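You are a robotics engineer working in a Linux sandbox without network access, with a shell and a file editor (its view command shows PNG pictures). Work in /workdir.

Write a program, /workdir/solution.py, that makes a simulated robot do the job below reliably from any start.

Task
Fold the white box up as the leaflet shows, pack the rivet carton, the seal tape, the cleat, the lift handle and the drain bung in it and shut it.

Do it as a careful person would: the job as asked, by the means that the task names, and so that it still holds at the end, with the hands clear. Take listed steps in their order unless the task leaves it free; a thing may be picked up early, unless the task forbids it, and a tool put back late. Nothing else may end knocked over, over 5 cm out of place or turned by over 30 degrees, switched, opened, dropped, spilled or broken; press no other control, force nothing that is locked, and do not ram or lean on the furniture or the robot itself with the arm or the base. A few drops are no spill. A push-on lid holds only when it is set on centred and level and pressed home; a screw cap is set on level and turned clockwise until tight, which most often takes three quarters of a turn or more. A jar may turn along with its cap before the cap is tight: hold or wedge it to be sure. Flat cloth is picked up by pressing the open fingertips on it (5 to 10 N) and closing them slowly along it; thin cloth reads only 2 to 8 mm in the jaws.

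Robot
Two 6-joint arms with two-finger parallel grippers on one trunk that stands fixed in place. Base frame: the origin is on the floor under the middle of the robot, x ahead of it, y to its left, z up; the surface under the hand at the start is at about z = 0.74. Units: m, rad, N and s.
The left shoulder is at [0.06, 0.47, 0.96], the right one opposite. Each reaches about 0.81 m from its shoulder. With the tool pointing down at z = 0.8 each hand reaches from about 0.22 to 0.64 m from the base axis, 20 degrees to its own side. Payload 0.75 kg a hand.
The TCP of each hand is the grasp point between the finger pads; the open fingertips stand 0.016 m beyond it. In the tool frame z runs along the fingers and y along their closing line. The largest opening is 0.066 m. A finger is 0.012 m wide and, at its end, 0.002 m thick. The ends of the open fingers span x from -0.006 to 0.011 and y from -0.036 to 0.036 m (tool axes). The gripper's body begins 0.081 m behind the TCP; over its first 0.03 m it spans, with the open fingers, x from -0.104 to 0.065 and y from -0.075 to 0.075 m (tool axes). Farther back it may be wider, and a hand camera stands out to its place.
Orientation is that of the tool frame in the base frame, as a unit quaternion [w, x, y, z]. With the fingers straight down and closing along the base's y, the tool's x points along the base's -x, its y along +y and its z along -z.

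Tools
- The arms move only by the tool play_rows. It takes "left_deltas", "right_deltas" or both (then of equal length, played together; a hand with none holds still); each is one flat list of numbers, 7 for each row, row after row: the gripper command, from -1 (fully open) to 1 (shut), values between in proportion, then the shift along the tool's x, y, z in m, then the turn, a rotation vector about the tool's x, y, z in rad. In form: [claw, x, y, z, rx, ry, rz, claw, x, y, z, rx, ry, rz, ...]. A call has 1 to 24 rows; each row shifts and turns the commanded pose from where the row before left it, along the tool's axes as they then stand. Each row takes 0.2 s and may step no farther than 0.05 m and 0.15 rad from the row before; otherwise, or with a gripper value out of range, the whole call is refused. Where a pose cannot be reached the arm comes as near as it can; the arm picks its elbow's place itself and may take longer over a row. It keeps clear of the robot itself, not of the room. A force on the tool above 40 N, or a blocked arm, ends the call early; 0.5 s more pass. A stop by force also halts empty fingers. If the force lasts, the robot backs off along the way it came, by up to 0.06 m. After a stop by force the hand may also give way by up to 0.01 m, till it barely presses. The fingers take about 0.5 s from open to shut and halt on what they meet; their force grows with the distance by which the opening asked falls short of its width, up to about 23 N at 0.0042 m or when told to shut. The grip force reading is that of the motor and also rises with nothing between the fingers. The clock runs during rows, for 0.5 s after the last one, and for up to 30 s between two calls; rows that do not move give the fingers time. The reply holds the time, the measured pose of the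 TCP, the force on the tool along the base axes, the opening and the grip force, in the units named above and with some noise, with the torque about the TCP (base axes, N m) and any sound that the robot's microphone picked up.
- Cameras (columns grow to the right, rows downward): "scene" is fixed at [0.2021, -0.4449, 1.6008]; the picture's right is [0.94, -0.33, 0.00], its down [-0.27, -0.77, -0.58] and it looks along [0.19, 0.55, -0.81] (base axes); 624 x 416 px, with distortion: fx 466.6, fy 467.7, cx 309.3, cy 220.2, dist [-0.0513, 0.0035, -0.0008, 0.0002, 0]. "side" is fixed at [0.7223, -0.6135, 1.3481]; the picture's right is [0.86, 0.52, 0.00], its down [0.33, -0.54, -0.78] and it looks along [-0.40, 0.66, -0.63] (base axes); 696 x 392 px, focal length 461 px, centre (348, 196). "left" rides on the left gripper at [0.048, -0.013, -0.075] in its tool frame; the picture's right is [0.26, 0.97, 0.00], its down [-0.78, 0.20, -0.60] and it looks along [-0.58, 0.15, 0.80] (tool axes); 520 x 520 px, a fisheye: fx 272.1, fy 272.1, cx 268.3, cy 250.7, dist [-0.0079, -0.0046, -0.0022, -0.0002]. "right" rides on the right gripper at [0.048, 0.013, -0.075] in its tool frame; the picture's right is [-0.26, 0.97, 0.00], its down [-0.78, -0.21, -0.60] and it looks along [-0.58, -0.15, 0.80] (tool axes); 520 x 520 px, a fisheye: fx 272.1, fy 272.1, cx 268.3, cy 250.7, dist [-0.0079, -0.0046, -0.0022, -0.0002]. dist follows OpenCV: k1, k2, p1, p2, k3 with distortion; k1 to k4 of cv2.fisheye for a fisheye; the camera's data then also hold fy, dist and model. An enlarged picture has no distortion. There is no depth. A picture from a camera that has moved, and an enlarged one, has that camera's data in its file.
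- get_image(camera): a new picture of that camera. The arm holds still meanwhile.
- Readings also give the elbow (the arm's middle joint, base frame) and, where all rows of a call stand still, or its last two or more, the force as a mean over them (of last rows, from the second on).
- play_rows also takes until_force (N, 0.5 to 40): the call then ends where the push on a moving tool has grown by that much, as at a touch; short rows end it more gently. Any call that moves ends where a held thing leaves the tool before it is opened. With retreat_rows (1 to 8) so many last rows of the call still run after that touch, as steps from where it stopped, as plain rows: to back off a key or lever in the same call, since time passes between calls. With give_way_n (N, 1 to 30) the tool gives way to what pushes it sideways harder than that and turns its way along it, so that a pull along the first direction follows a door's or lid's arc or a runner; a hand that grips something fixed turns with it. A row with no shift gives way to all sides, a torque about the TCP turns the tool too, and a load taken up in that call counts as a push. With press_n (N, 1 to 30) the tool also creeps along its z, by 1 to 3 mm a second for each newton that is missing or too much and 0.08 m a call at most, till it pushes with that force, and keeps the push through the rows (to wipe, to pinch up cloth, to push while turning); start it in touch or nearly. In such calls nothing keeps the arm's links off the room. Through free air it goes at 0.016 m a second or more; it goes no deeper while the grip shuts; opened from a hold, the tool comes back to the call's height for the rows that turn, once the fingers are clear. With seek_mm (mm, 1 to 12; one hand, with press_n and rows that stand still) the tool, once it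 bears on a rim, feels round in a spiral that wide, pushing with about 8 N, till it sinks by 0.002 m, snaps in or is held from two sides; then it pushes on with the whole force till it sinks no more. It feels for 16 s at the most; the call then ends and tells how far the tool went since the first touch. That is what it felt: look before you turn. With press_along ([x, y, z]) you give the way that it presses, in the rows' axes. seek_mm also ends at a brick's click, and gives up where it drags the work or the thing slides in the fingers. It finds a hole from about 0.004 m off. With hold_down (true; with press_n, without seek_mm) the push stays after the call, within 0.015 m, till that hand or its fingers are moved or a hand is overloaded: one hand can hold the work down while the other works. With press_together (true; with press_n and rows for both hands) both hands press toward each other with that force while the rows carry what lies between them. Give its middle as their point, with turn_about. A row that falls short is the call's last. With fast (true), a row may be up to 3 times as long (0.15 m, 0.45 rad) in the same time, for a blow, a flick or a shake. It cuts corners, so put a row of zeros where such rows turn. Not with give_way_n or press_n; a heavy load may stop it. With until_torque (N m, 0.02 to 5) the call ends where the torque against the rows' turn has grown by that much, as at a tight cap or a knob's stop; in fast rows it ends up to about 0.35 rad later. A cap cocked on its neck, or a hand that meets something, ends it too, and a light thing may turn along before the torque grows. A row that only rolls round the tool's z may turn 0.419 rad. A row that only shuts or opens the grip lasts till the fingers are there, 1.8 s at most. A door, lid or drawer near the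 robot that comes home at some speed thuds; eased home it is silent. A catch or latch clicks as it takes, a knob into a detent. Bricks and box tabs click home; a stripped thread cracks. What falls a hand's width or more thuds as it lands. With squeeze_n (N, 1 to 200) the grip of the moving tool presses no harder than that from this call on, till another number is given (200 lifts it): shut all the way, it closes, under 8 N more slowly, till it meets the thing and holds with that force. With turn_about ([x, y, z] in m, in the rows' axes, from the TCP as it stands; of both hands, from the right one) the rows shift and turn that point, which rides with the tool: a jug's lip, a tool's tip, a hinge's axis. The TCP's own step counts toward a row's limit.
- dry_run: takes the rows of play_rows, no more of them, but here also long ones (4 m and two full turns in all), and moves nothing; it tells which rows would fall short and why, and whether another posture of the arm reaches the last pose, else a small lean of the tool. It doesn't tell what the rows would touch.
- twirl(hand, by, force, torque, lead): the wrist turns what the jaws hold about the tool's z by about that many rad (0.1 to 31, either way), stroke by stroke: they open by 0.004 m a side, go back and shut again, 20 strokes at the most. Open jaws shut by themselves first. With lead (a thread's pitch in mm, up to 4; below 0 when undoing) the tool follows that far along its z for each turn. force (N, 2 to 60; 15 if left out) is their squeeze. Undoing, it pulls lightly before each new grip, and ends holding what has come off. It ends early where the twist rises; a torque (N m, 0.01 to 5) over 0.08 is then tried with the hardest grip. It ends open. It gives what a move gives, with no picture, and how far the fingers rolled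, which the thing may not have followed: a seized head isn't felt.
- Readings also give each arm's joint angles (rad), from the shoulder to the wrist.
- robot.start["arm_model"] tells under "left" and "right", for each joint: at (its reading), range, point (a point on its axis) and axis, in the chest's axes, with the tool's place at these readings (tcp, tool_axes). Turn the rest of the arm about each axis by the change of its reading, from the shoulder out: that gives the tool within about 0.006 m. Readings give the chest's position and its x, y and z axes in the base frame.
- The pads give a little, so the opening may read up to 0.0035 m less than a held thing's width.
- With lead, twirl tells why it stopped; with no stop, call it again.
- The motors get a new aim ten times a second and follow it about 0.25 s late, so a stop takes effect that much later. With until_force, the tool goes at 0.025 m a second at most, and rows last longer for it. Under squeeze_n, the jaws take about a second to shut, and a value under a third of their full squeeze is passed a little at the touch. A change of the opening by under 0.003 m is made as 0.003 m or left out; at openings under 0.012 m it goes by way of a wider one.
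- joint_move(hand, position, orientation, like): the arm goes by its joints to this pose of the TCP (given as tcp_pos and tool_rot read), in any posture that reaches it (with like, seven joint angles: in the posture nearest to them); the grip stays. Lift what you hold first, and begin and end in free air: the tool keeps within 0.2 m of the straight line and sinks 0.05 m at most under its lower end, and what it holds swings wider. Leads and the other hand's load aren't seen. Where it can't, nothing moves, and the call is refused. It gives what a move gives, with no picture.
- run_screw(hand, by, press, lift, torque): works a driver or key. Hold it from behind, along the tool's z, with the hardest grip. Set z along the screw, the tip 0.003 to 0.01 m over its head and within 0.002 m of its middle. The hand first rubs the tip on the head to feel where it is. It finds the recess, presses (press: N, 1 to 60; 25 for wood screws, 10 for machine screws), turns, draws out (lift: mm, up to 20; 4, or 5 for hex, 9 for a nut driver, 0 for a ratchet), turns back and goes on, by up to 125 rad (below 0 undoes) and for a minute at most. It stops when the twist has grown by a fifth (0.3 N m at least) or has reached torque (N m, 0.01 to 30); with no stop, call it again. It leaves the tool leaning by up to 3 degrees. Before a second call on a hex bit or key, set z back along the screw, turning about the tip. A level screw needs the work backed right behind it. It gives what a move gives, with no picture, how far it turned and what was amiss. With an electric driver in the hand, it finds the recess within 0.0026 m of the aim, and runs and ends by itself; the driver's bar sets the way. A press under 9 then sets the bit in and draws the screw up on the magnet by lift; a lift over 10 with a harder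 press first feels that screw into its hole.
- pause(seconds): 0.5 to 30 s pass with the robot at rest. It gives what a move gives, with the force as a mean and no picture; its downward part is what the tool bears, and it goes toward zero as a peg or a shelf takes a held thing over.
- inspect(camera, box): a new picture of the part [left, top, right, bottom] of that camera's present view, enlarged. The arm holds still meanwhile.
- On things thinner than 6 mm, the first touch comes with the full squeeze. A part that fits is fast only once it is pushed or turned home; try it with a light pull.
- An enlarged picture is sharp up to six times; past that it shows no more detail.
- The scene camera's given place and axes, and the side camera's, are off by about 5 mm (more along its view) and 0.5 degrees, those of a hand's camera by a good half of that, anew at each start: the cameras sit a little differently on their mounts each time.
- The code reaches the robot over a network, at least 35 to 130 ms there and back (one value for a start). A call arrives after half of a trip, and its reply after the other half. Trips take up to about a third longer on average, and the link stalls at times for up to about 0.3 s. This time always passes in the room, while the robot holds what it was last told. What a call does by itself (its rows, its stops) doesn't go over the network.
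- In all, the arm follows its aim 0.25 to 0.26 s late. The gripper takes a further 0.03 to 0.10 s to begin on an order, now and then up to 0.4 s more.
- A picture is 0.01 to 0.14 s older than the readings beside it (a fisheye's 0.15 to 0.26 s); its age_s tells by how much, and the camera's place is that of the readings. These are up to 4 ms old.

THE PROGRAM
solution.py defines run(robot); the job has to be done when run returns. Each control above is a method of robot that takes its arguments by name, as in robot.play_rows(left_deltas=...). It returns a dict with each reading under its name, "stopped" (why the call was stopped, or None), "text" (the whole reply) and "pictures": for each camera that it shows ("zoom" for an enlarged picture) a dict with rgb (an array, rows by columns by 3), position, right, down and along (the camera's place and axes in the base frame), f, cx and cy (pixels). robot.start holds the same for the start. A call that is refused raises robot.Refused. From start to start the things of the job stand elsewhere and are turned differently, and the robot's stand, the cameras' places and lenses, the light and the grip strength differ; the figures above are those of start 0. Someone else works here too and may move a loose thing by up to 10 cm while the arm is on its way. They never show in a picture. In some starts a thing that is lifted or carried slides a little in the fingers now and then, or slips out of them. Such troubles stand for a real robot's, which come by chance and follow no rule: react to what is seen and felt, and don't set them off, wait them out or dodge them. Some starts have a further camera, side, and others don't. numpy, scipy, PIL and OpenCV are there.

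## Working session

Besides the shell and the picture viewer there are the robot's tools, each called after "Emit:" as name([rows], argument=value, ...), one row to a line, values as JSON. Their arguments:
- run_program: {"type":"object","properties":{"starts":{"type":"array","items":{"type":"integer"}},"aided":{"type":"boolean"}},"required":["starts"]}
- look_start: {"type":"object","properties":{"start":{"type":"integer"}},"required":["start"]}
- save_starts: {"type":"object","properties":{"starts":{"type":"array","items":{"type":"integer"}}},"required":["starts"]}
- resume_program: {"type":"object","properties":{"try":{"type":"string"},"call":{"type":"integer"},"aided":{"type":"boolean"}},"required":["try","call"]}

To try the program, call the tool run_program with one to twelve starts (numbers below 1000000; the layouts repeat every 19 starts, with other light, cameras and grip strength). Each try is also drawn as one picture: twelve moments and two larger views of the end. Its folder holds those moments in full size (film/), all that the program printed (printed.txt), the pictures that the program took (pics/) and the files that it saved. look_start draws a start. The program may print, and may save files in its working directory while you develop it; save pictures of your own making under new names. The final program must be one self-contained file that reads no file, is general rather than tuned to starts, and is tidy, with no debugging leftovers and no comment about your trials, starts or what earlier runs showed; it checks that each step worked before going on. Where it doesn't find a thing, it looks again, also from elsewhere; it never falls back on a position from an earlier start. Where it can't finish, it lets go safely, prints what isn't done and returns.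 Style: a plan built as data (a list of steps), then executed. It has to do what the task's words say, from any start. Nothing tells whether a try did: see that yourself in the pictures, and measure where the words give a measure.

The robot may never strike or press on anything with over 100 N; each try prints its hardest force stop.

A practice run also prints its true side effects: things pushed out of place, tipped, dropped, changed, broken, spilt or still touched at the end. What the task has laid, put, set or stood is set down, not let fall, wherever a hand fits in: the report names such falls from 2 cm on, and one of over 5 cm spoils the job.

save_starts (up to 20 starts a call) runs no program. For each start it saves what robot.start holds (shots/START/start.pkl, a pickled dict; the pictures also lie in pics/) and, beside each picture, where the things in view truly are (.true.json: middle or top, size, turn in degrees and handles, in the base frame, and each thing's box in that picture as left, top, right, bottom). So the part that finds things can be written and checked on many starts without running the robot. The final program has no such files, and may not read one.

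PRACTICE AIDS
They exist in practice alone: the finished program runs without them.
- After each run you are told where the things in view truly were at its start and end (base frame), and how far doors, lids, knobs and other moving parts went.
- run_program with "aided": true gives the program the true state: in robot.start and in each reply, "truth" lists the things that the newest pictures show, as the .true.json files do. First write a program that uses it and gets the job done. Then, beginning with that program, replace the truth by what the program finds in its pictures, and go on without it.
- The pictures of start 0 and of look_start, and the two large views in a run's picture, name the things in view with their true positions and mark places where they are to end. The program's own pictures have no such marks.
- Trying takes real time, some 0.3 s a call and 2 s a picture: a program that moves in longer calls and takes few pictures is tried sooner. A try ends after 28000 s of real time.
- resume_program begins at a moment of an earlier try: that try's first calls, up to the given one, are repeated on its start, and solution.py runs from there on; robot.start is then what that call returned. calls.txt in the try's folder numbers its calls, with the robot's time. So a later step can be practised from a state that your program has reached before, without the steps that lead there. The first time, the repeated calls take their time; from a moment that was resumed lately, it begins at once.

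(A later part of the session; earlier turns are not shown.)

```bash
cd /workdir && cat dev/devtools.py dev/all.py
```

```text
# ==== development harness (not part of the final program)
import pickle, base64, zlib, time, traceback
np.set_printoptions(precision=1, suppress=True, linewidth=200)
import builtins
_out = open('out.txt', 'w')
def print(*a, **k): builtins.print(*a, **k, file=_out, flush=True)
class Spy:
    def __init__(s, robot): s._r, s.start, s.Refused, s.n, s.log, s.rig = robot, robot.start, robot.Refused, 0, [], None
    def __getattr__(s, name):
        def call(**kw):
            r = getattr(s._r, name)(**kw); s.n += 1
            if name == 'play_rows':
                g = s.rig
                s.log.append(dict(kind='move', n=s.n, hands=[h for h in HANDS if h + '_deltas' in kw], r={k: v for k, v in r.items() if k not in ('pictures', 'truth')},
                    aims={h: g.aims[h].copy() for h in HANDS}, slide=dict(g.slide), trim=dict(g.trim), goal={h: dict(vars(g.goal[h])) for h in HANDS}))
                odd = [l for l in r['text'].split('\n') if not l.startswith(('time', 'left_', 'right_', 'chest', 'left joints', 'right joints', 'stops so far'))]
                if odd or r['stopped']: print('  !! call', s.n, odd, r['stopped'])
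            s.truth = r.get('truth')
            return r
        return call
_look = Rig.look
def look_logged(self, name, at=None, radius=None):
    v = _look(self, name, at, radius)
    v.n = self.robot.n; cv2.imwrite(f'p{v.n:03d}_{name}.jpg', v.rgb[:, :, ::-1], [1, 97])
    self.robot.log.append(dict(kind='pic', n=self.robot.n, name=name, q=v.q, t=v.t.copy(), given=v.given, f=v.f, c=v.c, model=v.model, dist=v.dist, truth=self.robot.truth,
        tips={h: self.tip(h) for h in HANDS}, gaps={h: self.gap(h) for h in HANDS}, box=(JOB.box.t.copy(), JOB.box.angles.copy()) if getattr(JOB, 'box', None) else None))
    return v
Rig.look = look_logged
JOB = None
def truth_line(est=False, loose=()):
    out = []
    for t in JOB.rig.robot.truth or []:
        if t['name'] == 'white box':
            c = np.array(t['centre']); b = JOB.box
            out.insert(0, f"off{((c - b.t[:3, 3]) @ rz(b.yaw) * 1000).round().astype(int)[:2]}{t['yaw'] - np.degrees(b.yaw):.0f}" + (f" tilt {t['tilt']}" if t['tilt'] else ''))
        elif 'now' in t and t['name'][10:] in TRUE_NAME:
            n = TRUE_NAME[t['name'][10:]]; wrong = est and abs(JOB.box[n] - t['now']) > 4
            if abs(t['now'] - LAST.get(n, 0)) > 3 or wrong or n in loose: out.append(f"{short(n)}={t['now']:.0f}" + (f"({JOB.box[n]:.0f})" if wrong else '')); LAST[n] = t['now']
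    return ' '.join(out[:1] + sorted(out[1:]))
def snap(tag):
    spy = JOB.rig.robot; JOB.rig.robot = None
    for l in JOB.rig.lenses.values(): l.rgb = np.zeros_like(l.rgb)
    def plain(o):
        if isinstance(o, dict): return {k: plain(v) for k, v in o.items()}
        if isinstance(o, (list, tuple)): return type(o)(plain(v) for v in o)
        if isinstance(o, View): return None
        if type(o).__name__ in globals() and hasattr(o, '__dict__'): return {'__cls': type(o).__name__, **plain(vars(o))}
        return o
    open(f'snap_{spy.n}.pkl', 'wb').write(zlib.compress(pickle.dumps((spy.n, plain(JOB))))); JOB.rig.robot = spy
    print(f'== snap {spy.n} {tag} t={JOB.rig.reply["time"]}')
def unplain(o):
    if isinstance(o, dict):
        d = {k: unplain(v) for k, v in o.items()}
        if '__cls' in d:
            x = object.__new__(globals()[d.pop('__cls')]); x.__dict__.update(d); return x
        return d
    if isinstance(o, (list, tuple)): return type(o)(unplain(v) for v in o)
    return o
def run(robot):
    global JOB
    spy = Spy(robot)
    if STATE:
        spy.n, d = pickle.loads(zlib.decompress(base64.b64decode(STATE))); JOB = unplain(d); JOB.rig.robot = spy
    else: JOB = Job(spy)
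    spy.rig = JOB.rig
    try: experiment(JOB)
    except Exception: print(*[l for l in traceback.format_exc().split("\n") if "~~" not in l and "^^" not in l][-8:], sep="\n")
    pickle.dump(spy.log, open('log.pkl', 'wb')); snap('end')
def show(tag, *hands):
    rig = JOB.rig
    print(rig.robot.n, tag, *[f"| {h[0]} {JOB.local(h)} e{(rig.tip(h)[:3,3]-rig.goal[h].p)@rz(JOB.box.yaw)*1000} F{np.array(rig.reply.get(h+'_mean force',rig.reply[h+'_ft_force']))@rz(JOB.box.yaw)} g{rig.gap(h)*1000:.1f}" for h in hands or HANDS])
def peek(u=0, v=0, r=0.2, cams=('scene',), w=20):
    for c in cams: JOB.rig.look(c, JOB.box.t[:3, 3] + rz(JOB.box.yaw) @ [u, v, w] / 1000, r) if r else JOB.rig.look(c)
    print('    pic', JOB.rig.robot.n, truth_line())
def true_angle(name):
    for t in JOB.rig.robot.truth or []:
        if t['name'] == 'white box ' + name: return t['now']
    return -1
TRUE_NAME = {'front wall': 'front', 'wall top': 'top', 'inner wall': 'inner', 'back wall': 'back', 'lid': 'lid', 'lid flap': 'flap'}
for a_, b_ in (('left', 'near'), ('right', 'far')):
    TRUE_NAME.update({a_ + ' side': b_, a_ + ' front ear': b_ + ' front ear', a_ + ' back ear': b_ + ' back ear', a_ + ' lid wing': b_ + ' wing'})
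def short(n): return ''.join(w[0] for w in n.split()) if ' ' in n else n
LAST = {}
_move = Rig.move
def move_checked(self, speed=0.1, rest=0, trims=None, squeeze=200, **paths):
    P = {h: paths.get(h, self.goal[h]) for h in HANDS}; P = {h: p if isinstance(p, list) else [p] for h, p in P.items()}; worst = (0,)
    for k in range(max(map(len, P.values()))):
        for n, v in self.rooms(**{h: p[min(k, len(p) - 1)] for h, p in P.items()}).items():
            if n.split()[0] in paths or n.startswith('the'): worst = min(worst, (round(v * 1000), n, k))
    if worst[0] < 0: print('  ?? call', self.robot.n + 1, worst, where())
    return _move(self, speed, rest, trims, squeeze, **paths)
Rig.move = move_checked

def where(): return '>'.join(f.name for f in traceback.extract_stack() if hasattr(Job, f.name))

def why(**paths):
    paths = {h: p if isinstance(p, list) else [p] for h, p in paths.items()}
    return '%d %s@%d' % min((round(v * 1000), n, k) for k in range(max(map(len, paths.values()))) for n, v in JOB.rig.rooms(**{h: p[min(k, len(p) - 1)] for h, p in paths.items()}).items())

def compare(box, views, matched, sought, loose):
    T = [t for e in JOB.rig.robot.log[-len(views):] for t in e.get('truth') or []]
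    JOB.rig.robot.truth = list({t['name']: t for t in T}.values()); old, JOB.box = JOB.box, box
    JOB.rig.robot.log[-1]['watch'] = (len(views), loose)
    print('    seen', JOB.rig.robot.n, f'{matched.sum()}/{sought.sum()}', *[f'{short(n)}~{JOB.box[n]:.0f}' for n in loose or ()], truth_line(True, loose or ())); JOB.box = old


def note_thing(thing, score, t):
    T = [x for e in JOB.rig.robot.log for x in e.get('truth') or [] if x['name'] == thing.name][-1:]
    print('    thing', JOB.rig.robot.n, thing.name, f'{score:.2f}', *[f"off{((x['centre'][:2] - t[:2, 3]) * 1000).round().astype(int)}{(x['yaw'] - np.degrees(np.arctan2(t[1, 0], t[0, 0])) + 90) % 180 - 90:.0f} tilt {x['tilt']}" for x in T])


def note_place(stay, best, paths):
    print('    place', round(stay * 1000), '>', round(best[0] * 1000), (best[1] * [1000, 1000, 57.3]).round(), [why(**p) for p in paths(JOB.box.put(*best[1]))])
Thing.fell = False
def experiment(j):
    j.step = getattr(j, 'step', 0)
    while j.step < min(len(PLAN), UNTIL):
        what, step, args, creases = PLAN[j.step]
        for attempt in range(TRIES):
            try:
                if attempt:
                    j.stand_back()
                    if j.box: j.find_box(creases)
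                step(j, *args); break
            except Trouble as e:
                print('  TROUBLE', j.rig.robot.n, what, '-', str(e)[:100], [f.name for f in traceback.extract_tb(e.__traceback__) if hasattr(Job, f.name)])
                if j.box: peek(0, 0, 0.25)
        else: return
        j.step += 1; snap(what)
UNTIL, TRIES = 99, 5
```

```bash
cd /workdir && for r in 079_start132 079_start28 079_start112 079_start2; do echo == $r; grep -A1 -E " rolled| tilted| shut \||ridge|click" runs/$r/out.txt | grep -v '^--' | sed -E 's/^ *//; s/ +/ /g; s/\[ /[/g' | cut -c1-170 | head -24; done
```

```text
== 079_start132
250 rolled | r [-3.5 -70.3 7. ] e[-3.5 -0.4 -5.2] F[-4.7 -3.5 4.7] g37.3
pic 251 off[0 1]0 ffe=90 front=89 inner=58 near=90 nfe=90 top=97
255 tilted | r [-4.2 -73.4 11.7] e[-1.2 0.2 -1.2] F[4. 4.9 -0.2] g37.3
pic 256 off[-2 -8]-1
257 shut | r [-2.2 -76. 12.6] e[0.8 -2.4 -0.3] F[3. 3.4 2.4] g12.2
pic 258 off[-2 0]0 tilt 1 inner=110 top=70
!! call 272 ['heard: click, click'] None
272 ridge | l [-1.2 -68. 52.9] e[-1.2 2. -0.5] F[-1.6 -0.2 11.9] g39.6
pic 273 off[-1 1]0
410 shut | r [-30.1 -272.6 3.3] e[0.7 -1.1 -1.9] F[-1.8 -2.1 2.7] g37.6
seen 415 418/691 off[0 -1]0 fbe=86(90) nbe=86(90)
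427 shut | r [249.9 -252.2 2.3] e[-0.5 -1.2 -1.5] F[-1.3 -0.1 3.3] g45.5
seen 432 429/674 off[2 -1]0 nbe=86(90)
458 shut | r [69.3 -165.1 2.3] e[0.5 -1.3 -2.2] F[-3.7 -5.3 1.7] g17.2
seen 464 444/607 off[1 -1]1 nbe=86(90)
477 shut | r [101.2 -246.4 4.2] e[0.7 -1. -1.8] F[0.5 1.1 0.9] g5.0
481 drop | r [67.1 -202.7 4.5] e[0.5 0.1 -1.5] F[-1.2 -2.1 0.6] g5.0
491 shut | l [72.2 -201.3 5.4] e[1.1 1.5 -1.6] F[-3.1 4.8 1.9] g6.9
seen 496 332/594 off[-1 -1]0 fbe=86(90) nbe=86(90)
508 shut | l [-51.1 -195.4 1. ] e[1. 2.3 -2.7] F[-0.8 1.6 0.9] g18.5
seen 513 360/572 off[-1 0]0 fbe=86(90) nbe=86(90)
== 079_start28
271 rolled | r [-3.8 -69.6 5.9] e[-3.8 0.4 -6.3] F[-4.8 -3.7 4.6] g37.2
pic 272 off[6 -3]0 ffe=90 front=89 inner=58 near=90 nfe=90 top=97
279 tilted | r [-4. -72.8 13.9] e[-1. 0.8 1. ] F[1.9 6. 0.4] g37.6
pic 280 off[5 -13]-2 tilt 2 inner=50
281 shut | r [3.9 -77.2 17.8] e[6.9 -3.6 4.9] F[2.8 5.3 2.2] g9.5
pic 282 off[10 -5]1 tilt 3 inner=110 top=70
!! call 287 ['heard: click, click'] None
seen 291 415/796 front~85 off[6 -3]-0 front=90(85) inner=99 top=80
422 shut | r [20. -237.7 5.3] e[-0.1 1.1 0.1] F[-1.8 -1.8 1. ] g37.2
seen 427 308/558 off[7 -1]0 fbe=86(90)
440 shut | r [195.8 -156.8 4.7] e[1.1 -1.1 -0.5] F[-4.6 -3.3 2. ] g46.4
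seen 445 299/572 off[7 -2]0 fbe=86(90)
463 shut | l [286.1 -111.2 6.4] e[1. -0.6 -0.1] F[-5. 4.9 2.1] g17.1
468 drop | l [262.2 -83.3 10.4] e[-3. -3.1 3.9] F[-3.3 4.2 2.5] g17.1
476 shut | l [259.7 -84. 6.5] e[-0.3 -2.2 0.6] F[-6.7 6. 2.3] g17.1
seen 481 305/567 off[7 -4]1
503 shut | l [109.2 -170.4 2.8] e[1.1 0.5 -3.3] F[-0.8 1.1 1.4] g4.9
seen 508 291/573 off[4 -4]1 fbe=86(90)
519 shut | l [-45.5 -171.6 1.2] e[-0.9 2.4 -1.8] F[0. 1.9 2.6] g18.6
seen 525 304/590 off[6 -3]1 fbe=86(90)
== 079_start112
248 rolled | r [-2.9 -72.7 6.8] e[-2.9 -2.8 -5.4] F[-2.9 -2.5 5.2] g36.5
pic 249 off[-4 -3]-0 ffe=90 front=89 inner=62 near=90 nfe=90 top=97
256 tilted | r [-3.3 -72.6 14.6] e[-0.3 1. 1.7] F[1.2 8.4 3.3] g38.5
pic 257 off[-5 -14]-0 tilt 3 inner=66 top=74
258 shut | r [-2.7 -75.9 13.5] e[0.3 -2.3 0.6] F[0.5 5. 2.4] g30.6
pic 259 off[-4 -14]-0 tilt 2 inner=122 near=86 top=24
280 rolled | r [-3.9 -74.2 6.5] e[-3.9 -4.3 -5.6] F[-4.3 -5.3 11. ] g39.6
pic 281 off[-3 -2]0 inner=92 top=26
288 tilted | r [5.4 -75.7 17.9] e[8.4 -2.1 5. ] F[3.5 -6.4 17.3] g39.6
pic 289 off[-12 -2]-3 tilt 4 front=73
290 shut | r [5.4 -75.2 17.6] e[8.4 -1.6 4.7] F[6.6 -0.1 16.6] g39.4
pic 291 off[-12 -2]-3 tilt 4 top=23
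321 rolled | r [-5.6 -73.2 6.2] e[-5.6 -3.3 -6. ] F[-4.1 -9.3 10.4] g39.2
pic 322 off[-4 -3]1 inner=91 top=22
329 tilted | r [2.5 -75.1 23.5] e[5.5 -1.5 10.6] F[4.4 -4.5 17.5] g38.9
pic 330 off[-10 -1]-2 tilt 7 front=71 inner=85
331 shut | r [2.6 -75.5 22.7] e[5.6 -1.9 9.8] F[4.5 -3.5 16.7] g38.7
pic 332 off[-11 -2]-2 tilt 7
== 079_start2
278 rolled | r [-4. -68.5 8. ] e[-4. 1.4 -4.1] F[-4.8 -3.4 4.2] g37.0
pic 279 off[1 -3]-1 ffe=90 front=89 inner=55 near=90 nfe=90 top=97
284 tilted | r [-3.3 -72.1 14. ] e[-0.3 1.5 1.1] F[5.4 9.3 0. ] g37.4
pic 285 off[0 -12]0 tilt 2 far=90 inner=50
286 shut | r [0.2 -72. 19.6] e[3.2 1.6 6.7] F[4.7 6.6 2.3] g9.5
pic 287 off[-1 -1]2 tilt 3 inner=111 top=69
!! call 300 ['heard: click, click'] None
300 ridge | l [1.4 -68.5 53.2] e[1.4 1.5 -0.2] F[-0.4 -0.9 13.3] g39.6
pic 301 off[1 -2]-0 tilt 1
440 shut | r [159.5 -156.8 4.8] e[1.4 2.2 0.3] F[-1.1 -1.3 1.1] g37.4
seen 446 399/667 off[1 -3]-1 nbe=86(90)
459 shut | r [178.8 -299.4 2. ] e[-0.5 -2.4 -1.8] F[0.1 -0.9 3.6] g46.2
seen 464 391/672 off[2 -3]-1 nbe=86(90)
474 shut | r [249.8 -83.8 7.6] e[2.3 1.8 1. ] F[-4.5 -6.5 3.1] g17.2
478 drop | r [250.8 -96.7 7.8] e[1.9 0.7 1.3] F[-3.9 -6. 3.1] g17.2
487 shut | r [251.6 -97.8 8.1] e[3.8 1.2 2.9] F[-0.3 0.2 2.8] g17.2
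seen 492 427/674 off[3 -3]-1 nbe=86(90)
504 shut | r [325.2 -228.9 6.9] e[-0.9 -0.1 -0.2] F[-4.7 -3.5 1.8] g6.8
seen 510 403/762 off[1 -3]-0 fbe=86(90)
523 shut | r [48.6 -247.7 2.2] e[5.1 -6.5 -2.3] F[-1.2 -5.3 9.9] g18.7
seen 528 387/680 off[3 -3]-0 fbe=86(90) nbe=86(90)
```

```bash
cd /workdir && W=190 bash dev/p.sh 079_start132 513 | head -50; sed -n '/def shut_box/,/^PLAN/p' dev/job.py; sed -n '/def lid_push/,$p' dev/moves.py
```

```text
seen 513 360/572 off[-1 0]0 fbe=86(90) nbe=86(90)
517 drop | l [-21.1 23.5 6.5] e[-0.1 0.6 -0.3] F[0.3 0.2 1. ] g18.5
== 518 pack the drain bung
seen 524 380/650 back~36 off[-1 0]0
527 lid 61 | l [2.8 0.3 95.7] e[2.8 0.9 -1.3] F[-3.2 4.3 1.6] g50.5 | r [4.7 -79.2 41.2] e[4.7 0.8 1.2] F[-3.6 -5.9 1.6] g0.0
pic 528 off[-1 2]0 lid=60
531 ready 61 | l [2.7 -0.6 95.8] e[2.7 0. -1.2] F[-2.4 4.4 1.7] g50.5 | r [-0.7 -79.4 113. ] e[-0.7 1.5 1.2] F[-3.8 -3.9 1.3] g0.0
pic 532 off[-1 1]-1 back=90
533 tuck | l [2.3 -0.9 95.7] e[2.3 -0.3 -1.4] F[-3.8 3. 1.7] g50.5 | r [1.8 -62.1 92.4] e[1.8 -0.6 0.9] F[-4.2 -7.1 3.1] g0.0
pic 534 off[-1 1]-1 flap=93 lid=64
535 entry | l [2.7 -8.6 80.1] e[2.7 0.6 1.8] F[-3.7 6. 8.5] g50.5 | r [6.6 -66. 65.1] e[6.6 -0. 3.2] F[1.5 -1.6 2.7] g0.0
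pic 536 off[-1 3]0 lid=76
537 over | l [3.1 -10.8 79.9] e[3.1 -0.3 5.9] F[-6.7 10.7 18.6] g50.5 | r [10.5 -66.6 59. ] e[10.5 -5.6 -3. ] F[-4. -13.9 4.4] g0.0
pic 538 off[-1 3]0 flap=97
539 in 74 | l [6.6 -14.7 79.6] e[6.6 -2.1 15.7] F[-8.1 14.3 28.8] g50.5 | r [9.5 -70.3 62.9] e[9.5 -0.3 0.9] F[2.8 3.5 -2.8] g0.0
pic 540 off[2 0]0 inner=88 top=91
TROUBLE 540 shut the lid - the flap did not go in ['shut_box', 'shut_lid']
pic 541 off[2 0]0
seen 553 398/797 back~48 lid~40 flap~64 off[0 1]-0 back=48 flap=65 inner=88(97) lid=39 top=91(83)
seen 560 317/525 back~48 off[0 1]-0 back=48 inner=88(97) top=91(83)
563 lid 61 | l [3.6 -1. 96.1] e[3.6 -0.5 -0.9] F[-3.3 3. 2.4] g49.8 | r [1.4 -78.1 41.4] e[1.4 1.9 1.4] F[-3.3 -5.6 2. ] g0.0
pic 564 off[0 3]-0 lid=61
568 ready 61 | l [3.7 -1.5 96.1] e[3.7 -0.9 -0.9] F[-3.4 2.5 1.6] g49.8 | r [-0.3 -80.1 110.3] e[-0.3 0.7 -0.3] F[1.6 1.3 0.9] g0.0
pic 569 off[0 3]-0 back=90
570 tuck | l [3.8 -1.7 96.3] e[3.8 -1.1 -0.7] F[-2.4 4.8 2.4] g50.2 | r [-0.3 -63.8 90.1] e[-0.3 -2.2 -1. ] F[-4.2 -6.3 1.6] g0.0
pic 571 off[0 3]-0 flap=85 lid=67
572 entry | l [3.3 -11.9 81.2] e[3.3 -2.7 2.9] F[-7.1 6.3 11.1] g49.8 | r [4.3 -68. 62.3] e[4.3 -2.1 0.5] F[-0.2 -1.9 2.3] g0.0
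pic 573 off[0 6]-0 lid=74
574 over | l [4.1 -12.9 81.4] e[4.1 -2.4 7.3] F[-6.5 13.3 22.5] g50.2 | r [9.5 -67.9 61.1] e[9.5 -6.9 -0.9] F[-4.1 -13.6 4.3] g0.0
pic 575 off[0 6]-0 flap=90
576 in 73 | l [8.2 -16.9 81.5] e[8.2 -4.3 17.6] F[-8.2 16.7 32.1] g51.2 | r [9.2 -72.4 62.4] e[9.2 -2.4 0.4] F[4.6 3.8 -2.5] g0.0
pic 577 off[3 2]1
TROUBLE 577 shut the lid - the flap did not go in ['shut_box', 'shut_lid']
pic 578 off[3 2]1
seen 590 381/766 back~48 lid~42 flap~62 off[-1 -1]-0 back=49 flap=65 inner=86(97) lid=40 top=93(83)
seen 597 315/511 back~48 off[-1 0]-0 back=49 inner=86(97) top=93(83)
600 lid 60 | l [2.2 0. 96.7] e[2.2 0.6 -0.3] F[-2.9 3.4 1.1] g50.2 | r [2.1 -79.1 41.4] e[2.1 0.9 1.4] F[-2.9 -4.3 2.5] g0.0
pic 601 off[-1 2]-0 lid=60
605 ready 61 | l [2.7 -0.7 96.9] e[2.7 -0.1 -0.1] F[-2.9 4. 1.5] g50.2 | r [3.4 -80.4 114.1] e[3.4 -0.1 0.8] F[-0.1 0.9 1.2] g0.0
pic 606 off[-1 2]-0 back=90
607 tuck | l [2.5 -0.7 96.9] e[2.5 -0.1 -0.1] F[-2.4 3.8 0.8] g50.2 | r [3.2 -62.3 91.3] e[3.2 -1.2 -1.6] F[-4.1 -6.6 2.7] g0.0
pic 608 off[-1 2]-0 back=84 flap=86 lid=68
609 entry | l [2.2 -9.3 80. ] e[2.2 -0.1 1.7] F[-6.7 7.4 10.1] g50.2 | r [9. -67.8 63.2] e[9. -1.8 1.3] F[0.7 -2. 3.5] g0.0
pic 610 off[-1 3]-0 back=87 lid=76
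611 over | l [2.4 -11.9 80.7] e[2.4 -1.4 6.7] F[-7.3 12.8 19.8] g50.2 | r [11.7 -68.9 58.3] e[11.7 -7.9 -3.7] F[-3.4 -13.8 4.4] g0.0
pic 612 off[-1 3]-0 back=90 flap=94 lid=73
613 in 73 | l [6.2 -15.3 80.7] e[6.2 -2.7 16.8] F[-8.3 12.6 27.7] g50.5 | r [9.2 -72. 61.8] e[9.2 -2. -0.2] F[4.4 3.9 -3.1] g0.0
pic 614 off[3 0]-0
TROUBLE 614 shut the lid - the flap did not go in ['shut_box', 'shut_lid']
pic 615 off[3 0]-0
    def shut_box(self):
        if self.box["back"] + self.box["lid"] < 170:
            self.shut_lid()
            self.park("right")
            self.watch("left", shift=0.025, loose=dict.fromkeys(("back", "lid"), (0, 95)))
        require(self.box["back"] + self.box["lid"] >= 170, "the lid does not stay shut")

    def shut_lid(self):
        """Raise the back wall, fold the lid down with the wings inside, tuck the flap in and press the lid home."""
        rig = self.rig

        def lid_angle():
            _, v, z = self.local("left")
            return np.degrees(np.arctan2(76.5 - v, z - 50.6)) + 1.5

        rig.ground.mark(self.loose_things())
        self.make_room(lambda box: [{"left": lid_raise(box)[::3], "right": from_front(box, -100, 40)},
                                    {"left": [lid_push(box, a, 90) for a in (60, 84)],
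                                     "right": [flap_push(box, 60, 66, 10), from_front(box, -62, 62)]}])
        self.go("right", from_front(self.box, -100, 40).but(gap=0.05), 0.08)
        self.go("left", lid_raise(self.box)[0])
        self.watch(*HANDS, loose={"back": (15, 70)})
        box = self.box
        rig.move(right=[from_front(box, *place) for place in ((-100, 100), (-100, 40), (-80, 40))])
        self.box = box.copy({"back": 50, "lid": 38})
        rig.move(speed=0.08, left=lid_raise(box))
        rig.move(speed=0.04, left=[lid_push(box, *step) for step in np.linspace((max(box["lid"], 30), 60), (60, 90), 4)])
        show(f"lid {lid_angle():.0f}"), peek(r=0, cams=["right"])
        require(lid_angle() > 53, "the wings did not go in")
        rig.move(right=[from_front(box, -105, z) for z in (50, 115)])
        lid = lid_angle()
        rig.move(right=flap_push(box, lid, box["flap"], 10))
        rig.settle("right", 0.002, tries=2)
        show(f"ready {lid:.0f}"), peek(r=0, cams=["right"])
        rig.move(speed=0.04, right=[flap_push(box, lid, a) for a in (box["flap"], 82, 98)])
        show("tuck"), peek(r=0, cams=["right"])
        rig.move(speed=0.03, left=lid_push(box, 74, 90, 2), right=flap_push(box, 73, 100))
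        show("entry"), peek(r=0, cams=["right"])
        rig.move(speed=0.015, left=lid_push(box, 77, 90, 4), right=from_front(box, -61, 62))
        show("over"), peek(r=0, cams=["right"])
        rig.move(speed=0.03, left=lid_push(box, 84, 90, 5), right=from_front(box, -70, 62))
        show(f"in {lid_angle():.0f}"), peek(r=0, cams=["right"])
        require(lid_angle() > 80, "the flap did not go in")
        rig.move(right=[from_front(box, -110, 75), from_front(box, -150, 120).but(gap=0.06)])
        rig.move(speed=0.04, rest=10, left=lid_push(box, 90, 90, 16))
        show("down", "left"), peek(r=0, cams=["right"])
        self.box = box.copy({"back": 88, "lid": 92, "flap": 88})
        self.lift("left", by=0.14)
        rig.wait(3)

    # ------------------------------------------------------------ when a step has failed
    def stand_back(self):
        """Set down what is held, let go and take the hands away."""
        rig = self.rig
        for h in HANDS:
            with contextlib.suppress(Trouble):
                if h in self.taken_at:
                    back = self.taken_at.pop(h).but(gap=0)
                    above = rig.goal[h].but(UP * max(back.p[2] + CARRY - rig.goal[h].p[2], 0))
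                    rig.move(squeeze=7, **{h: [above] + rig.way(h, above, back.but(UP * CARRY)) + [back]})
            with contextlib.suppress(Trouble):
                if np.linalg.norm(rig.goal[h].p - PARK[h].p) > 0.01:
                    self.let_go(h, min(rig.gap(h) + 0.016, OPEN), 0.06)
        if self.box:
            self.box = pitched(self.box, 0)
            self.park()


FRONT, LID = ["front", "top", "inner"], ["back", "lid", "flap"]
# Each step: what it is, how it is done and with what, and the creases that it may have moved if it fails.
PLAN = [
def lid_push(box, angle, reach, force=0):
    """The fingertips on the lid, which is folded by angle, reach mm from its crease."""
    corner = 1.5 + 5.5 * abs(np.cos(np.radians(angle + 32)))
    up, v = polar(reach, -angle) + polar(corner, 90 - angle)
    return at(box, (0, 76.5 + v, 50.6 + up), lean(32, -90), -90, 50, -force * UP)


def from_front(box, v, z):
    """The shut fingertips, leaning towards the box's front."""
    return at(box, (0, v, z), lean(50, 90), 180, 0)


def flap_push(box, lid, flap, clear=0):
    """The fingertips on the outside of the flap."""
    up, v = polar(142.9, -lid) + polar(31, -lid - flap) + polar(2 + clear, 90 - lid - flap)
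    return from_front(box, 76.5 + v, 50.6 + up)


def wing_pinch(box, s, steps, out=0):
    """One finger on the wing's edge, the other behind the lid; each step is the wing's angle and the jaws' skew."""
    name, path = SIDES[s] + " wing", []
    for angle, skew in steps:
        along, across = polar(42, 180 - angle - skew)
        gap = across + 3 + (along + 7 * np.sign(skew)) * np.tan(np.radians(skew))
        path.append(grip(box.copy({name: 180 - skew}), name, (96.5 + along - out) * s, 225, 8 * s - 90, 1,
                         gap, gap / 2 - across - 1.5))
    return path


def side_grip(box, s, tilt=0):
    return at(box, (101.5 * s, -15, 24), lean(tilt, -90), -90, 0)


def floor_pin(box):
    return pin(box, 0, 36, 25, -90, 18, 28, 0)


def roll_path(box):
    """From well behind the leaning front wall till the inner wall hangs down inside."""
    start = max(box["top"] + box["inner"], 0)
    upright = wall_roll(box, start).but(push=(0, 0, 0))
    rising = [upright.but(p=swung(box, "front", upright, a).p) for a in np.linspace(min(box["front"], 60) - 112, -12, 5)]
    return [rising[0].but(box.t[:3, :3] @ [0, -0.02, 0.028])] + rising + [wall_roll(box, a) for a in np.linspace(start, 155, 11)]


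def ridge_press(box, u, tilt, force):
    return pin(box, u, -70, tilt, -90, force, 40, 0).but(UP * 0.05)


def backed(goal, distance, gap=None):
    """The goal drawn back along the fingers."""
    return goal.but(-distance * goal.r[:, 2], gap=goal.gap if gap is None else gap, push=(0, 0, 0))


def grasp(thing, t, turn, tilt, skew=0):
    """The open jaws round a thing that lies at t; they are turned on it and lean along their faces."""
    r = rz(np.radians(turn + skew)) @ ry(np.radians(tilt)) @ DOWN
    goal = Goal([thing.grip[0], 0, 0.003], r, min(thing.width(turn) + 0.018 + 0.0007 * abs(skew), OPEN))
    depth = min((thing.grip[1] - resting(goal, 0).p[2]) / -r[2, 2], 0.015 if thing.fell else 0.012)
    return goal.but(p=t[:3, :3] @ ([thing.grip[0], 0, thing.grip[1]] + depth * r[:, 2]) + t[:3, 3], r=t[:3, :3] @ r)


def slots(box, thing, turn):
    """The two ways round in which a thing lies at its place in the box."""
    yaw = -np.radians(turn) * thing.round
    return [box.t @ pose([*thing.slot, BOARD], rz(yaw + s * np.pi / 2)) for s in (-1, 1)]


def in_tray(box, t, margin=0.0):
    return (np.abs((inv(box.t) @ t)[:2, 3]) - margin < [0.1, 0.073]).all()


def lid_raise(box):
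    """From behind the open lid till the back wall stands and the lid begins to fold."""
    if box["lid"] < 20:
        return ([lid_lift(box, box["back"], 15)] + [lid_lift(box, a) for a in np.linspace(box["back"], 90, 6)]
                + [lid_push(box, *a) for a in ((6, 100), (10, 60), (20, 58))])
    upright = lid_push(box, box["lid"], 60)
    return [upright.but(p=swung(box, "back", upright, a).p) for a in np.linspace(box["back"] - 115, 0, 7)]


def look_down(hand, p, tilt):
    """A place to look down on the table at p from."""
    z = lean(tilt, bearing(hand, p))
    return Goal([*p[:2], TABLE] - 0.15 * z, aim(z, x=level(bearing(hand, p) + 180)), OPEN)


def bearing(hand, p):
    """The heading (degrees) from a shoulder to a point."""
    return np.degrees(np.arctan2(*(p[:2] - shoulder(hand)[:2])[::-1]))


def pad(box, hand, u, v, tilt, skew):
    """A light pin that leans away from the hand's shoulder."""
    heading = bearing(hand, box.t @ [u / 1000, v / 1000, 0, 1]) - np.degrees(box.yaw) + skew
    return pin(box, u, v, tilt, heading, 6.5, 30)


def slot_reach(box, hand, thing):
    return {hand: at(box, (*thing.slot * 1000, 6), lean(25 * (hand == "right"), 90), 270, thing.grip[2] * 1000 + 20)}
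```

```bash
cd /workdir && W=190 bash dev/p.sh 079_start28 525 | head -70
```

```text
seen 525 304/590 off[6 -3]1 fbe=86(90)
528 drop | l [-21.8 22.6 4.7] e[-0.8 0.6 -1.3] F[1.2 -1. 1.1] g18.6
== 529 pack the drain bung
seen 535 249/504 back~38 off[7 -2]0
538 lid 61 | l [0.5 2.3 94.2] e[0.5 2.9 -2.9] F[-2.2 5.6 2.5] g50.5 | r [5.1 -82. 41.1] e[5.1 -2. 1.1] F[-5.7 -6.9 2.4] g0.0
pic 539 off[7 -4]0 back=90 lid=59
543 ready 61 | l [0.5 1.1 94.6] e[0.5 1.7 -2.5] F[-2.5 4.1 1.6] g50.5 | r [-0.2 -80.4 108.5] e[-0.2 0.1 -1.1] F[2.7 2.9 1. ] g0.0
pic 544 off[7 -5]0
545 tuck | l [0.4 0.9 94.6] e[0.4 1.5 -2.5] F[-1.2 5.6 2.7] g50.5 | r [4. -66.1 92.4] e[4. -4.5 1.2] F[-6.9 -7.5 2.3] g0.0
pic 546 off[7 -5]0 flap=95
547 entry | l [0.7 -7.8 77.8] e[0.7 1.4 -0.5] F[-3.8 6.6 9.3] g50.2 | r [7.6 -72.4 62.6] e[7.6 -6.4 0.7] F[1.8 0. 2. ] g0.0
pic 548 off[7 -5]0 lid=73
549 over | l [1.6 -10. 77.5] e[1.6 0.4 3.5] F[-4.6 14. 19.4] g50.2 | r [12.8 -73.5 60.6] e[12.8 -12.5 -1.4] F[-8. -11.2 2.4] g0.0
pic 550 off[8 -7]0
551 in 75 | l [5.1 -16.1 77.7] e[5.1 -3.5 13.8] F[-6. 16.9 32.5] g50.5 | r [11.6 -80.4 58.1] e[11.6 -10.4 -3.9] F[8.5 4.1 -3. ] g0.0
pic 552 off[11 -13]0 inner=92 top=87
TROUBLE 552 shut the lid - the flap did not go in ['shut_box', 'shut_lid']
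pic 553 off[11 -13]0
seen 565 255/555 back~48 lid~40 flap~71 off[5 -2]0 flap=66(71) inner=91(97) lid=39 top=88(83)
seen 572 166/354 back~48 off[7 -2]1 back=48 inner=91(97) top=88(83)
575 lid 61 | l [-0.5 0.5 94.6] e[-0.5 1.1 -2.5] F[-2.7 4.2 1. ] g49.8 | r [2.9 -78.4 42.3] e[2.9 1.6 2.3] F[-6.1 -5. 2.8] g0.0
pic 576 off[7 -1]-0 back=90 lid=61
579 ready 62 | l [-0.7 0.3 94.6] e[-0.7 0.9 -2.4] F[-1. 4.8 0.8] g49.8 | r [-1. -78.9 107.3] e[-1. 1.5 0.1] F[-1.1 -0.7 2.7] g0.0
pic 580 off[7 -1]-0
581 tuck | l [-0.9 0.2 94.7] e[-0.9 0.8 -2.3] F[-1.5 4.6 1.2] g49.8 | r [4.1 -65.2 91.1] e[4.1 -3.3 0.8] F[-8.1 -6.1 2.2] g0.0
pic 582 off[7 -1]-0 back=85 flap=82 lid=67
583 entry | l [-0.6 -8.2 79.8] e[-0.6 0.9 1.5] F[-2.9 6.8 11.5] g49.4 | r [7.4 -69.8 64.3] e[7.4 -3.8 2.4] F[0.4 -1.5 2.6] g0.0
pic 584 off[7 -1]-0 back=89 flap=87 lid=75
585 over | l [-0.5 -10.4 79.6] e[-0.5 0.1 5.6] F[-5.1 15. 21.6] g49.4 | r [12.5 -70.8 63.1] e[12.5 -9.8 1.1] F[-7.2 -11. 3.4] g0.0
pic 586 off[7 -1]-0
587 in 74 | l [3.3 -17.3 79.9] e[3.3 -4.7 16. ] F[-6. 18.6 33.4] g49.8 | r [11.1 -78.4 59.8] e[11.1 -8.4 -2.2] F[8.2 3.4 -3.3] g0.0
pic 588 off[10 -8]1
TROUBLE 588 shut the lid - the flap did not go in ['shut_box', 'shut_lid']
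pic 589 off[10 -8]1
seen 601 141/415 back~92 lid~86 flap~40 off[5 -9]0 flap=66(40) lid=41(86) top=90(83)
== 601 shut the lid
== 603 take the hands away
== 603 end
```

```bash
cd /workdir && W=190 bash dev/p.sh 079_start2 530 | head -22; python3 dev/mont.py 4 420 runs/079_start132/p53{4,6,8}_right.jpg runs/079_start132/p540_right.jpg runs/079_start28/p5{46,48,50,52}_right.jpg
```

```text
532 drop | r [-22. 25.5 9.2] e[-1. 1.9 1.7] F[1. 1.7 1.6] g18.5
== 533 pack the drain bung
seen 539 375/771 back~37 off[2 -6]-0
542 lid 59 | l [4. 5.2 96.2] e[4. 5.8 -0.9] F[-4. 5.4 1.5] g49.7 | r [0.4 -80.6 36.7] e[0.4 -0.6 -3.3] F[-1.7 -5.8 2.2] g0.0
pic 543 off[2 -3]1 back=90 lid=58
547 ready 59 | l [3.6 4.3 96.2] e[3.6 4.9 -0.9] F[-2.7 3.7 1. ] g49.7 | r [2.1 -77.7 117.2] e[2.1 0.9 0.9] F[-0.6 -2.6 1.5] g0.0
pic 548 off[2 -4]1 fbe=90
549 tuck | l [2.9 3.5 96.2] e[2.9 4.1 -0.9] F[-3.4 3.5 1.5] g49.7 | r [5.1 -61.1 95.5] e[5.1 -1. -0.5] F[-1.9 -6.6 3.8] g0.0
pic 550 off[2 -4]1 flap=99
551 entry | l [3.2 -4.2 77.1] e[3.2 5. -1.2] F[-3.1 3. 2.4] g49.9 | r [5.7 -66.4 61.3] e[5.7 -0.5 -0.6] F[1.1 -0.5 1.4] g0.0
pic 552 off[2 -4]1 lid=76
553 over | l [3. -6.4 70.7] e[3. 4. -3.3] F[-1.5 2.9 3.5] g49.7 | r [7. -63.6 61.1] e[7. -2.6 -0.9] F[-2.5 -7. 2.1] g0.0
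pic 554 off[1 -1]1 back=86 flap=92 lid=83
555 in 85 | l [2.5 -8.2 59.8] e[2.5 4.4 -4.1] F[-1.6 2.8 4.9] g49.9 | r [3.6 -68.6 64.4] e[3.6 1.4 2.4] F[1.4 3.9 -4.3] g0.0
pic 556 off[1 0]1 lid=90
558 down | l [1.3 -9. 50.9] e[1.3 4.5 -4.1] F[-0.6 1.4 13.5] g49.7
pic 559 off[1 0]1 flap=86 lid=94
seen 565 106/265 back~88 lid~92 off[2 -1]-0 back=88 lid=95
== 565 shut the lid
== 566 take the hands away
== 566 end
```

View /workdir/pics/a.png

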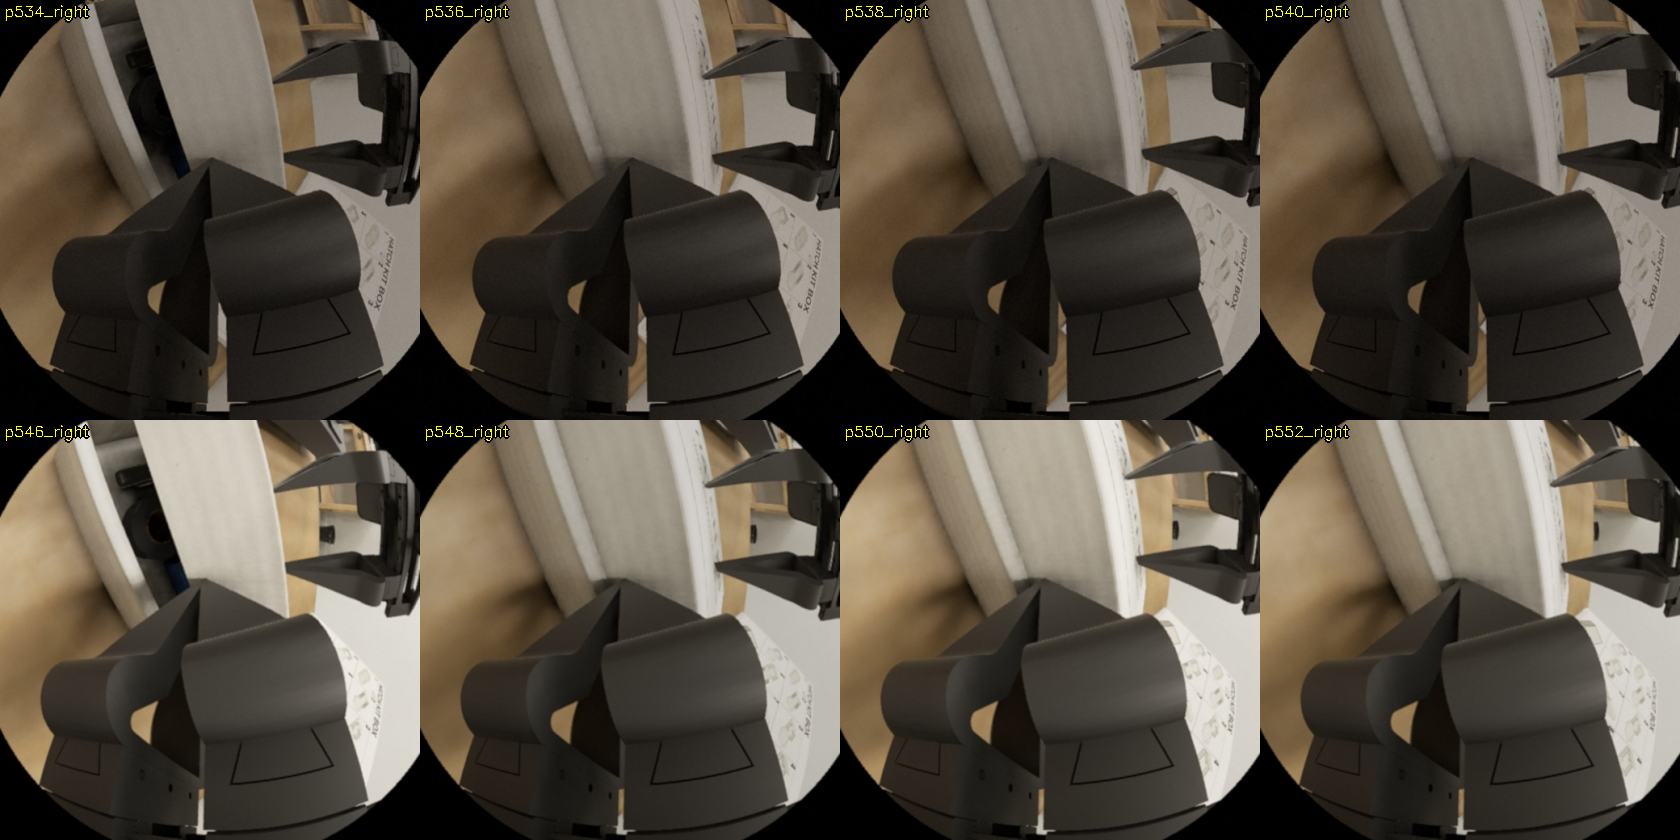

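```bash
cd /workdir && cat > /tmp/fl.py <<'E'
import glob,pickle,sys,os
for d in sorted(glob.glob('runs/0[4-7]*')):
    if not os.path.exists(d+'/log.pkl'): continue
    if not os.path.exists(d+'/out.txt') or ' tuck' not in open(d+'/out.txt').read(): continue
    L=pickle.load(open(d+'/log.pkl','rb'))
    S=[]
    for e in L:
        T={t['name'][10:]:t['now'] for t in e.get('truth') or [] if 'now' in t}
        if 'lid flap' in T and 'lid' in T: S.append((e['n'],T['lid flap'],T['lid'],T.get('back wall',-1)))
    if not S: continue
    pre=[s for s in S if s[2]<20]
    print(d[5:], 'pre %.0f'%(pre[-1][1] if pre else -1), 'max %.0f'%max(s[1] for s in S), 'end flap %.0f lid %.0f back %.0f'%S[-1][1:])
E
python3 /tmp/fl.py; sed -n '/def fold_flap/,/def ready_tray/p' dev/job.py; sed -n '/    def move/,/    def look/p' dev/rig.py
```

```text
044_start8 pre 65 max 65 end flap 65 lid 16 back 32
049_start8 pre 66 max 87 end flap 36 lid 70 back -1
050_start8 pre 66 max 112 end flap 86 lid 93 back 88
054_start0 pre 65 max 115 end flap 87 lid 92 back 87
055_start11 pre 66 max 112 end flap 85 lid 95 back 88
055_start7 pre 66 max 82 end flap 52 lid 73 back 90
068_start1 pre 66 max 78 end flap 65 lid 48 back -1
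068_start5 pre 66 max 85 end flap 30 lid 57 back -1
070_start5 pre 94 max 164 end flap 94 lid 58 back 63
071_start5 pre 66 max 106 end flap 103 lid 68 back 90
072_start5 pre 66 max 92 end flap 82 lid 74 back 90
073_start5 pre 66 max 99 end flap 86 lid 93 back 88
074_start1 pre 66 max 98 end flap 86 lid 93 back 88
074_start10 pre 66 max 96 end flap 86 lid 94 back 88
074_start3 pre 66 max 96 end flap 86 lid 93 back 88
075_start7 pre 66 max 96 end flap 86 lid 94 back 88
076_start148 pre 66 max 96 end flap 86 lid 94 back 88
076_start206 pre 65 max 96 end flap 86 lid 93 back 88
076_start44 pre 65 max 96 end flap 85 lid 94 back 88
076_start65 pre 66 max 96 end flap 86 lid 94 back 88
078_start107 pre 66 max 99 end flap 87 lid 93 back 87
079_start132 pre 64 max 97 end flap 90 lid 73 back -1
079_start2 pre 66 max 100 end flap 85 lid 95 back 88
079_start28 pre 66 max 96 end flap 66 lid 41 back -1
079_start70 pre 65 max 92 end flap 86 lid 93 back 88
079_start90 pre 66 max 97 end flap 86 lid 94 back 88
    def fold_flap(self):
        """Turn the flap up by its faces. It stays short of square: its spring is what holds the lid shut."""
        rig = self.rig

        def path(box, count):
            return flap_turn(box, np.linspace(box.lid_angles, (35, 0, 118), count))

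        if self.box["flap"] < 55:
            self.make_room(lambda box: [{"right": wall_grip(box), "left": [backed(path(box, 1)[0], 0.04, 0.05)] + path(box, 4)}])
            self.hold_tray()
            self.go("left", backed(path(self.box, 1)[0], 0.04, 0.05))
            self.watch("left", loose={"back": (15, 65)})
            self.take("left", path(self.box, 1)[0], 0.05)
            rig.move(rest=12, left=path(self.box, 9))
            rig.move(left=flap_turn(self.box, np.linspace((35, 0, 118), (42, 0, 66), 5)))
            self.box["flap"] = 66
            self.let_go("left", 0.03)
            self.watch("left", loose={"back": (10, 80), "flap": (0, 110)})
        self.leave_tray()
        require(self.box["flap"] > 50, "the flap does not stay up")

    # ------------------------------------------------------------ packing
    def ready_tray(self):
    def move(self, speed=0.1, rest=0, trims=None, squeeze=200, **paths):
        """Lead the hands through their goals together."""
        todo = self.stations({h: p if isinstance(p, list) else [p] for h, p in paths.items()}, speed)
        todo += todo[-1:] * rest
        q = {h: self.joints_for(h, self.goal[h].but(self.trim[h])) for h in paths}
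        for h in paths:
            angles = np.array([q[h]] + [self.joints_for(h, station[h]) for station in todo])
            if np.abs(np.diff(angles, axis=0)).max() > 2:
                raise Trouble(f"the {h} wrist cannot turn that far")
        self.guard(todo)
        self.trim.update(trims or {})
        while todo:
            rows, done = {h + "_deltas": [] for h in paths}, min(len(todo), 24)
            for station, h in itertools.product(todo[:done], paths):
                row, q[h] = self.row(h, station[h], q[h])
                rows[h + "_deltas"] += row
            self.reply = self.robot.play_rows(squeeze_n=squeeze, **rows)
            self.clicks += self.reply["text"].count("click")
            stop = self.reply["stopped"] or "out of reach" in self.reply["text"] and "a hand could not reach"
            if stop:
                for h in paths:
                    self.aims[h], self.goal[h] = fk(h, self.joints(h) - sag(h, self.joints(h))), self.here(h)
                if "left the tool" not in stop:
                    raise Trouble(stop)
                self.lost_at = self.goal[h].p
                done = int(re.search(r"row (\d+)|$", stop).group(1) or done)
            self.goal.update(todo[done - 1])
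            todo = todo[done:]

    def way(self, hand, a, b):
        """Goals from a to b along which the joints turn evenly, and the height changes evenly."""
        qa, qb = self.joints_for(hand, a), self.joints_for(hand, b)
        n = 1 + int(max(np.linalg.norm(b.p - a.p) / 0.033, np.linalg.norm((qb - qa)[3:]) / 0.12))
        tips = [self.cal.tool(hand, qa + (qb - qa) * k / n) @ TIP for k in range(1, n)]
        return [Goal([*t[:2, 3], z], t[:3, :3], b.gap) for t, z in zip(tips, np.linspace(a.p[2], b.p[2], n + 1)[1:])] + [b]

    def travel(self, hand, goal, clear, below=0.0, squeeze=200):
        """Go up, over what is in the way (the balls clear, by below more) and down to a goal in free air."""
        start, other = self.goal[hand].but(push=(0, 0, 0)), OTHER[hand]
        best = (-1, None)
        for height in TABLE + below + np.array([0.05, 0.09, 0.13, 0.18, 0.24]):
            a, b = (g.but(UP * max(height - g.p[2], 0)) for g in (start, goal))
            way = self.way(hand, a, b)
            room = min(self.room(**{hand: way[::2], other: self.goal[other]}), min(
                min(apart(body(hand, self.joints_for(hand, g), OPEN), clear) - 0.025, g.p[2] - TABLE - 0.03) - below
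                for g in way[::2]))
            if room > best[0] + 0.002:
                best = room, [a] + way + [goal]
            if room > 0.004:
                break
        self.move(speed=0.2, rest=1, squeeze=squeeze, **{hand: best[1]})
        self.learn_trim(hand)

    def settle(self, hand, within=0.001, axes=(1, 1, 1), tries=4, squeeze=200):
        """Trim the aim till the free fingertips are at their goal."""
        for _ in range(tries):
            miss = self.miss(hand) * axes
            if np.linalg.norm(miss) < within:
                return
            self.move(trims={hand: np.clip(self.trim[hand] + 0.7 * miss, -0.02, 0.02)}, squeeze=squeeze,
                      **{hand: self.goal[hand]})

    def learn_trim(self, hand):
        self.trim[hand] = self.trim[hand] + 0.4 * self.miss(hand)

    def look(self, name, at=None, radius=None):
```

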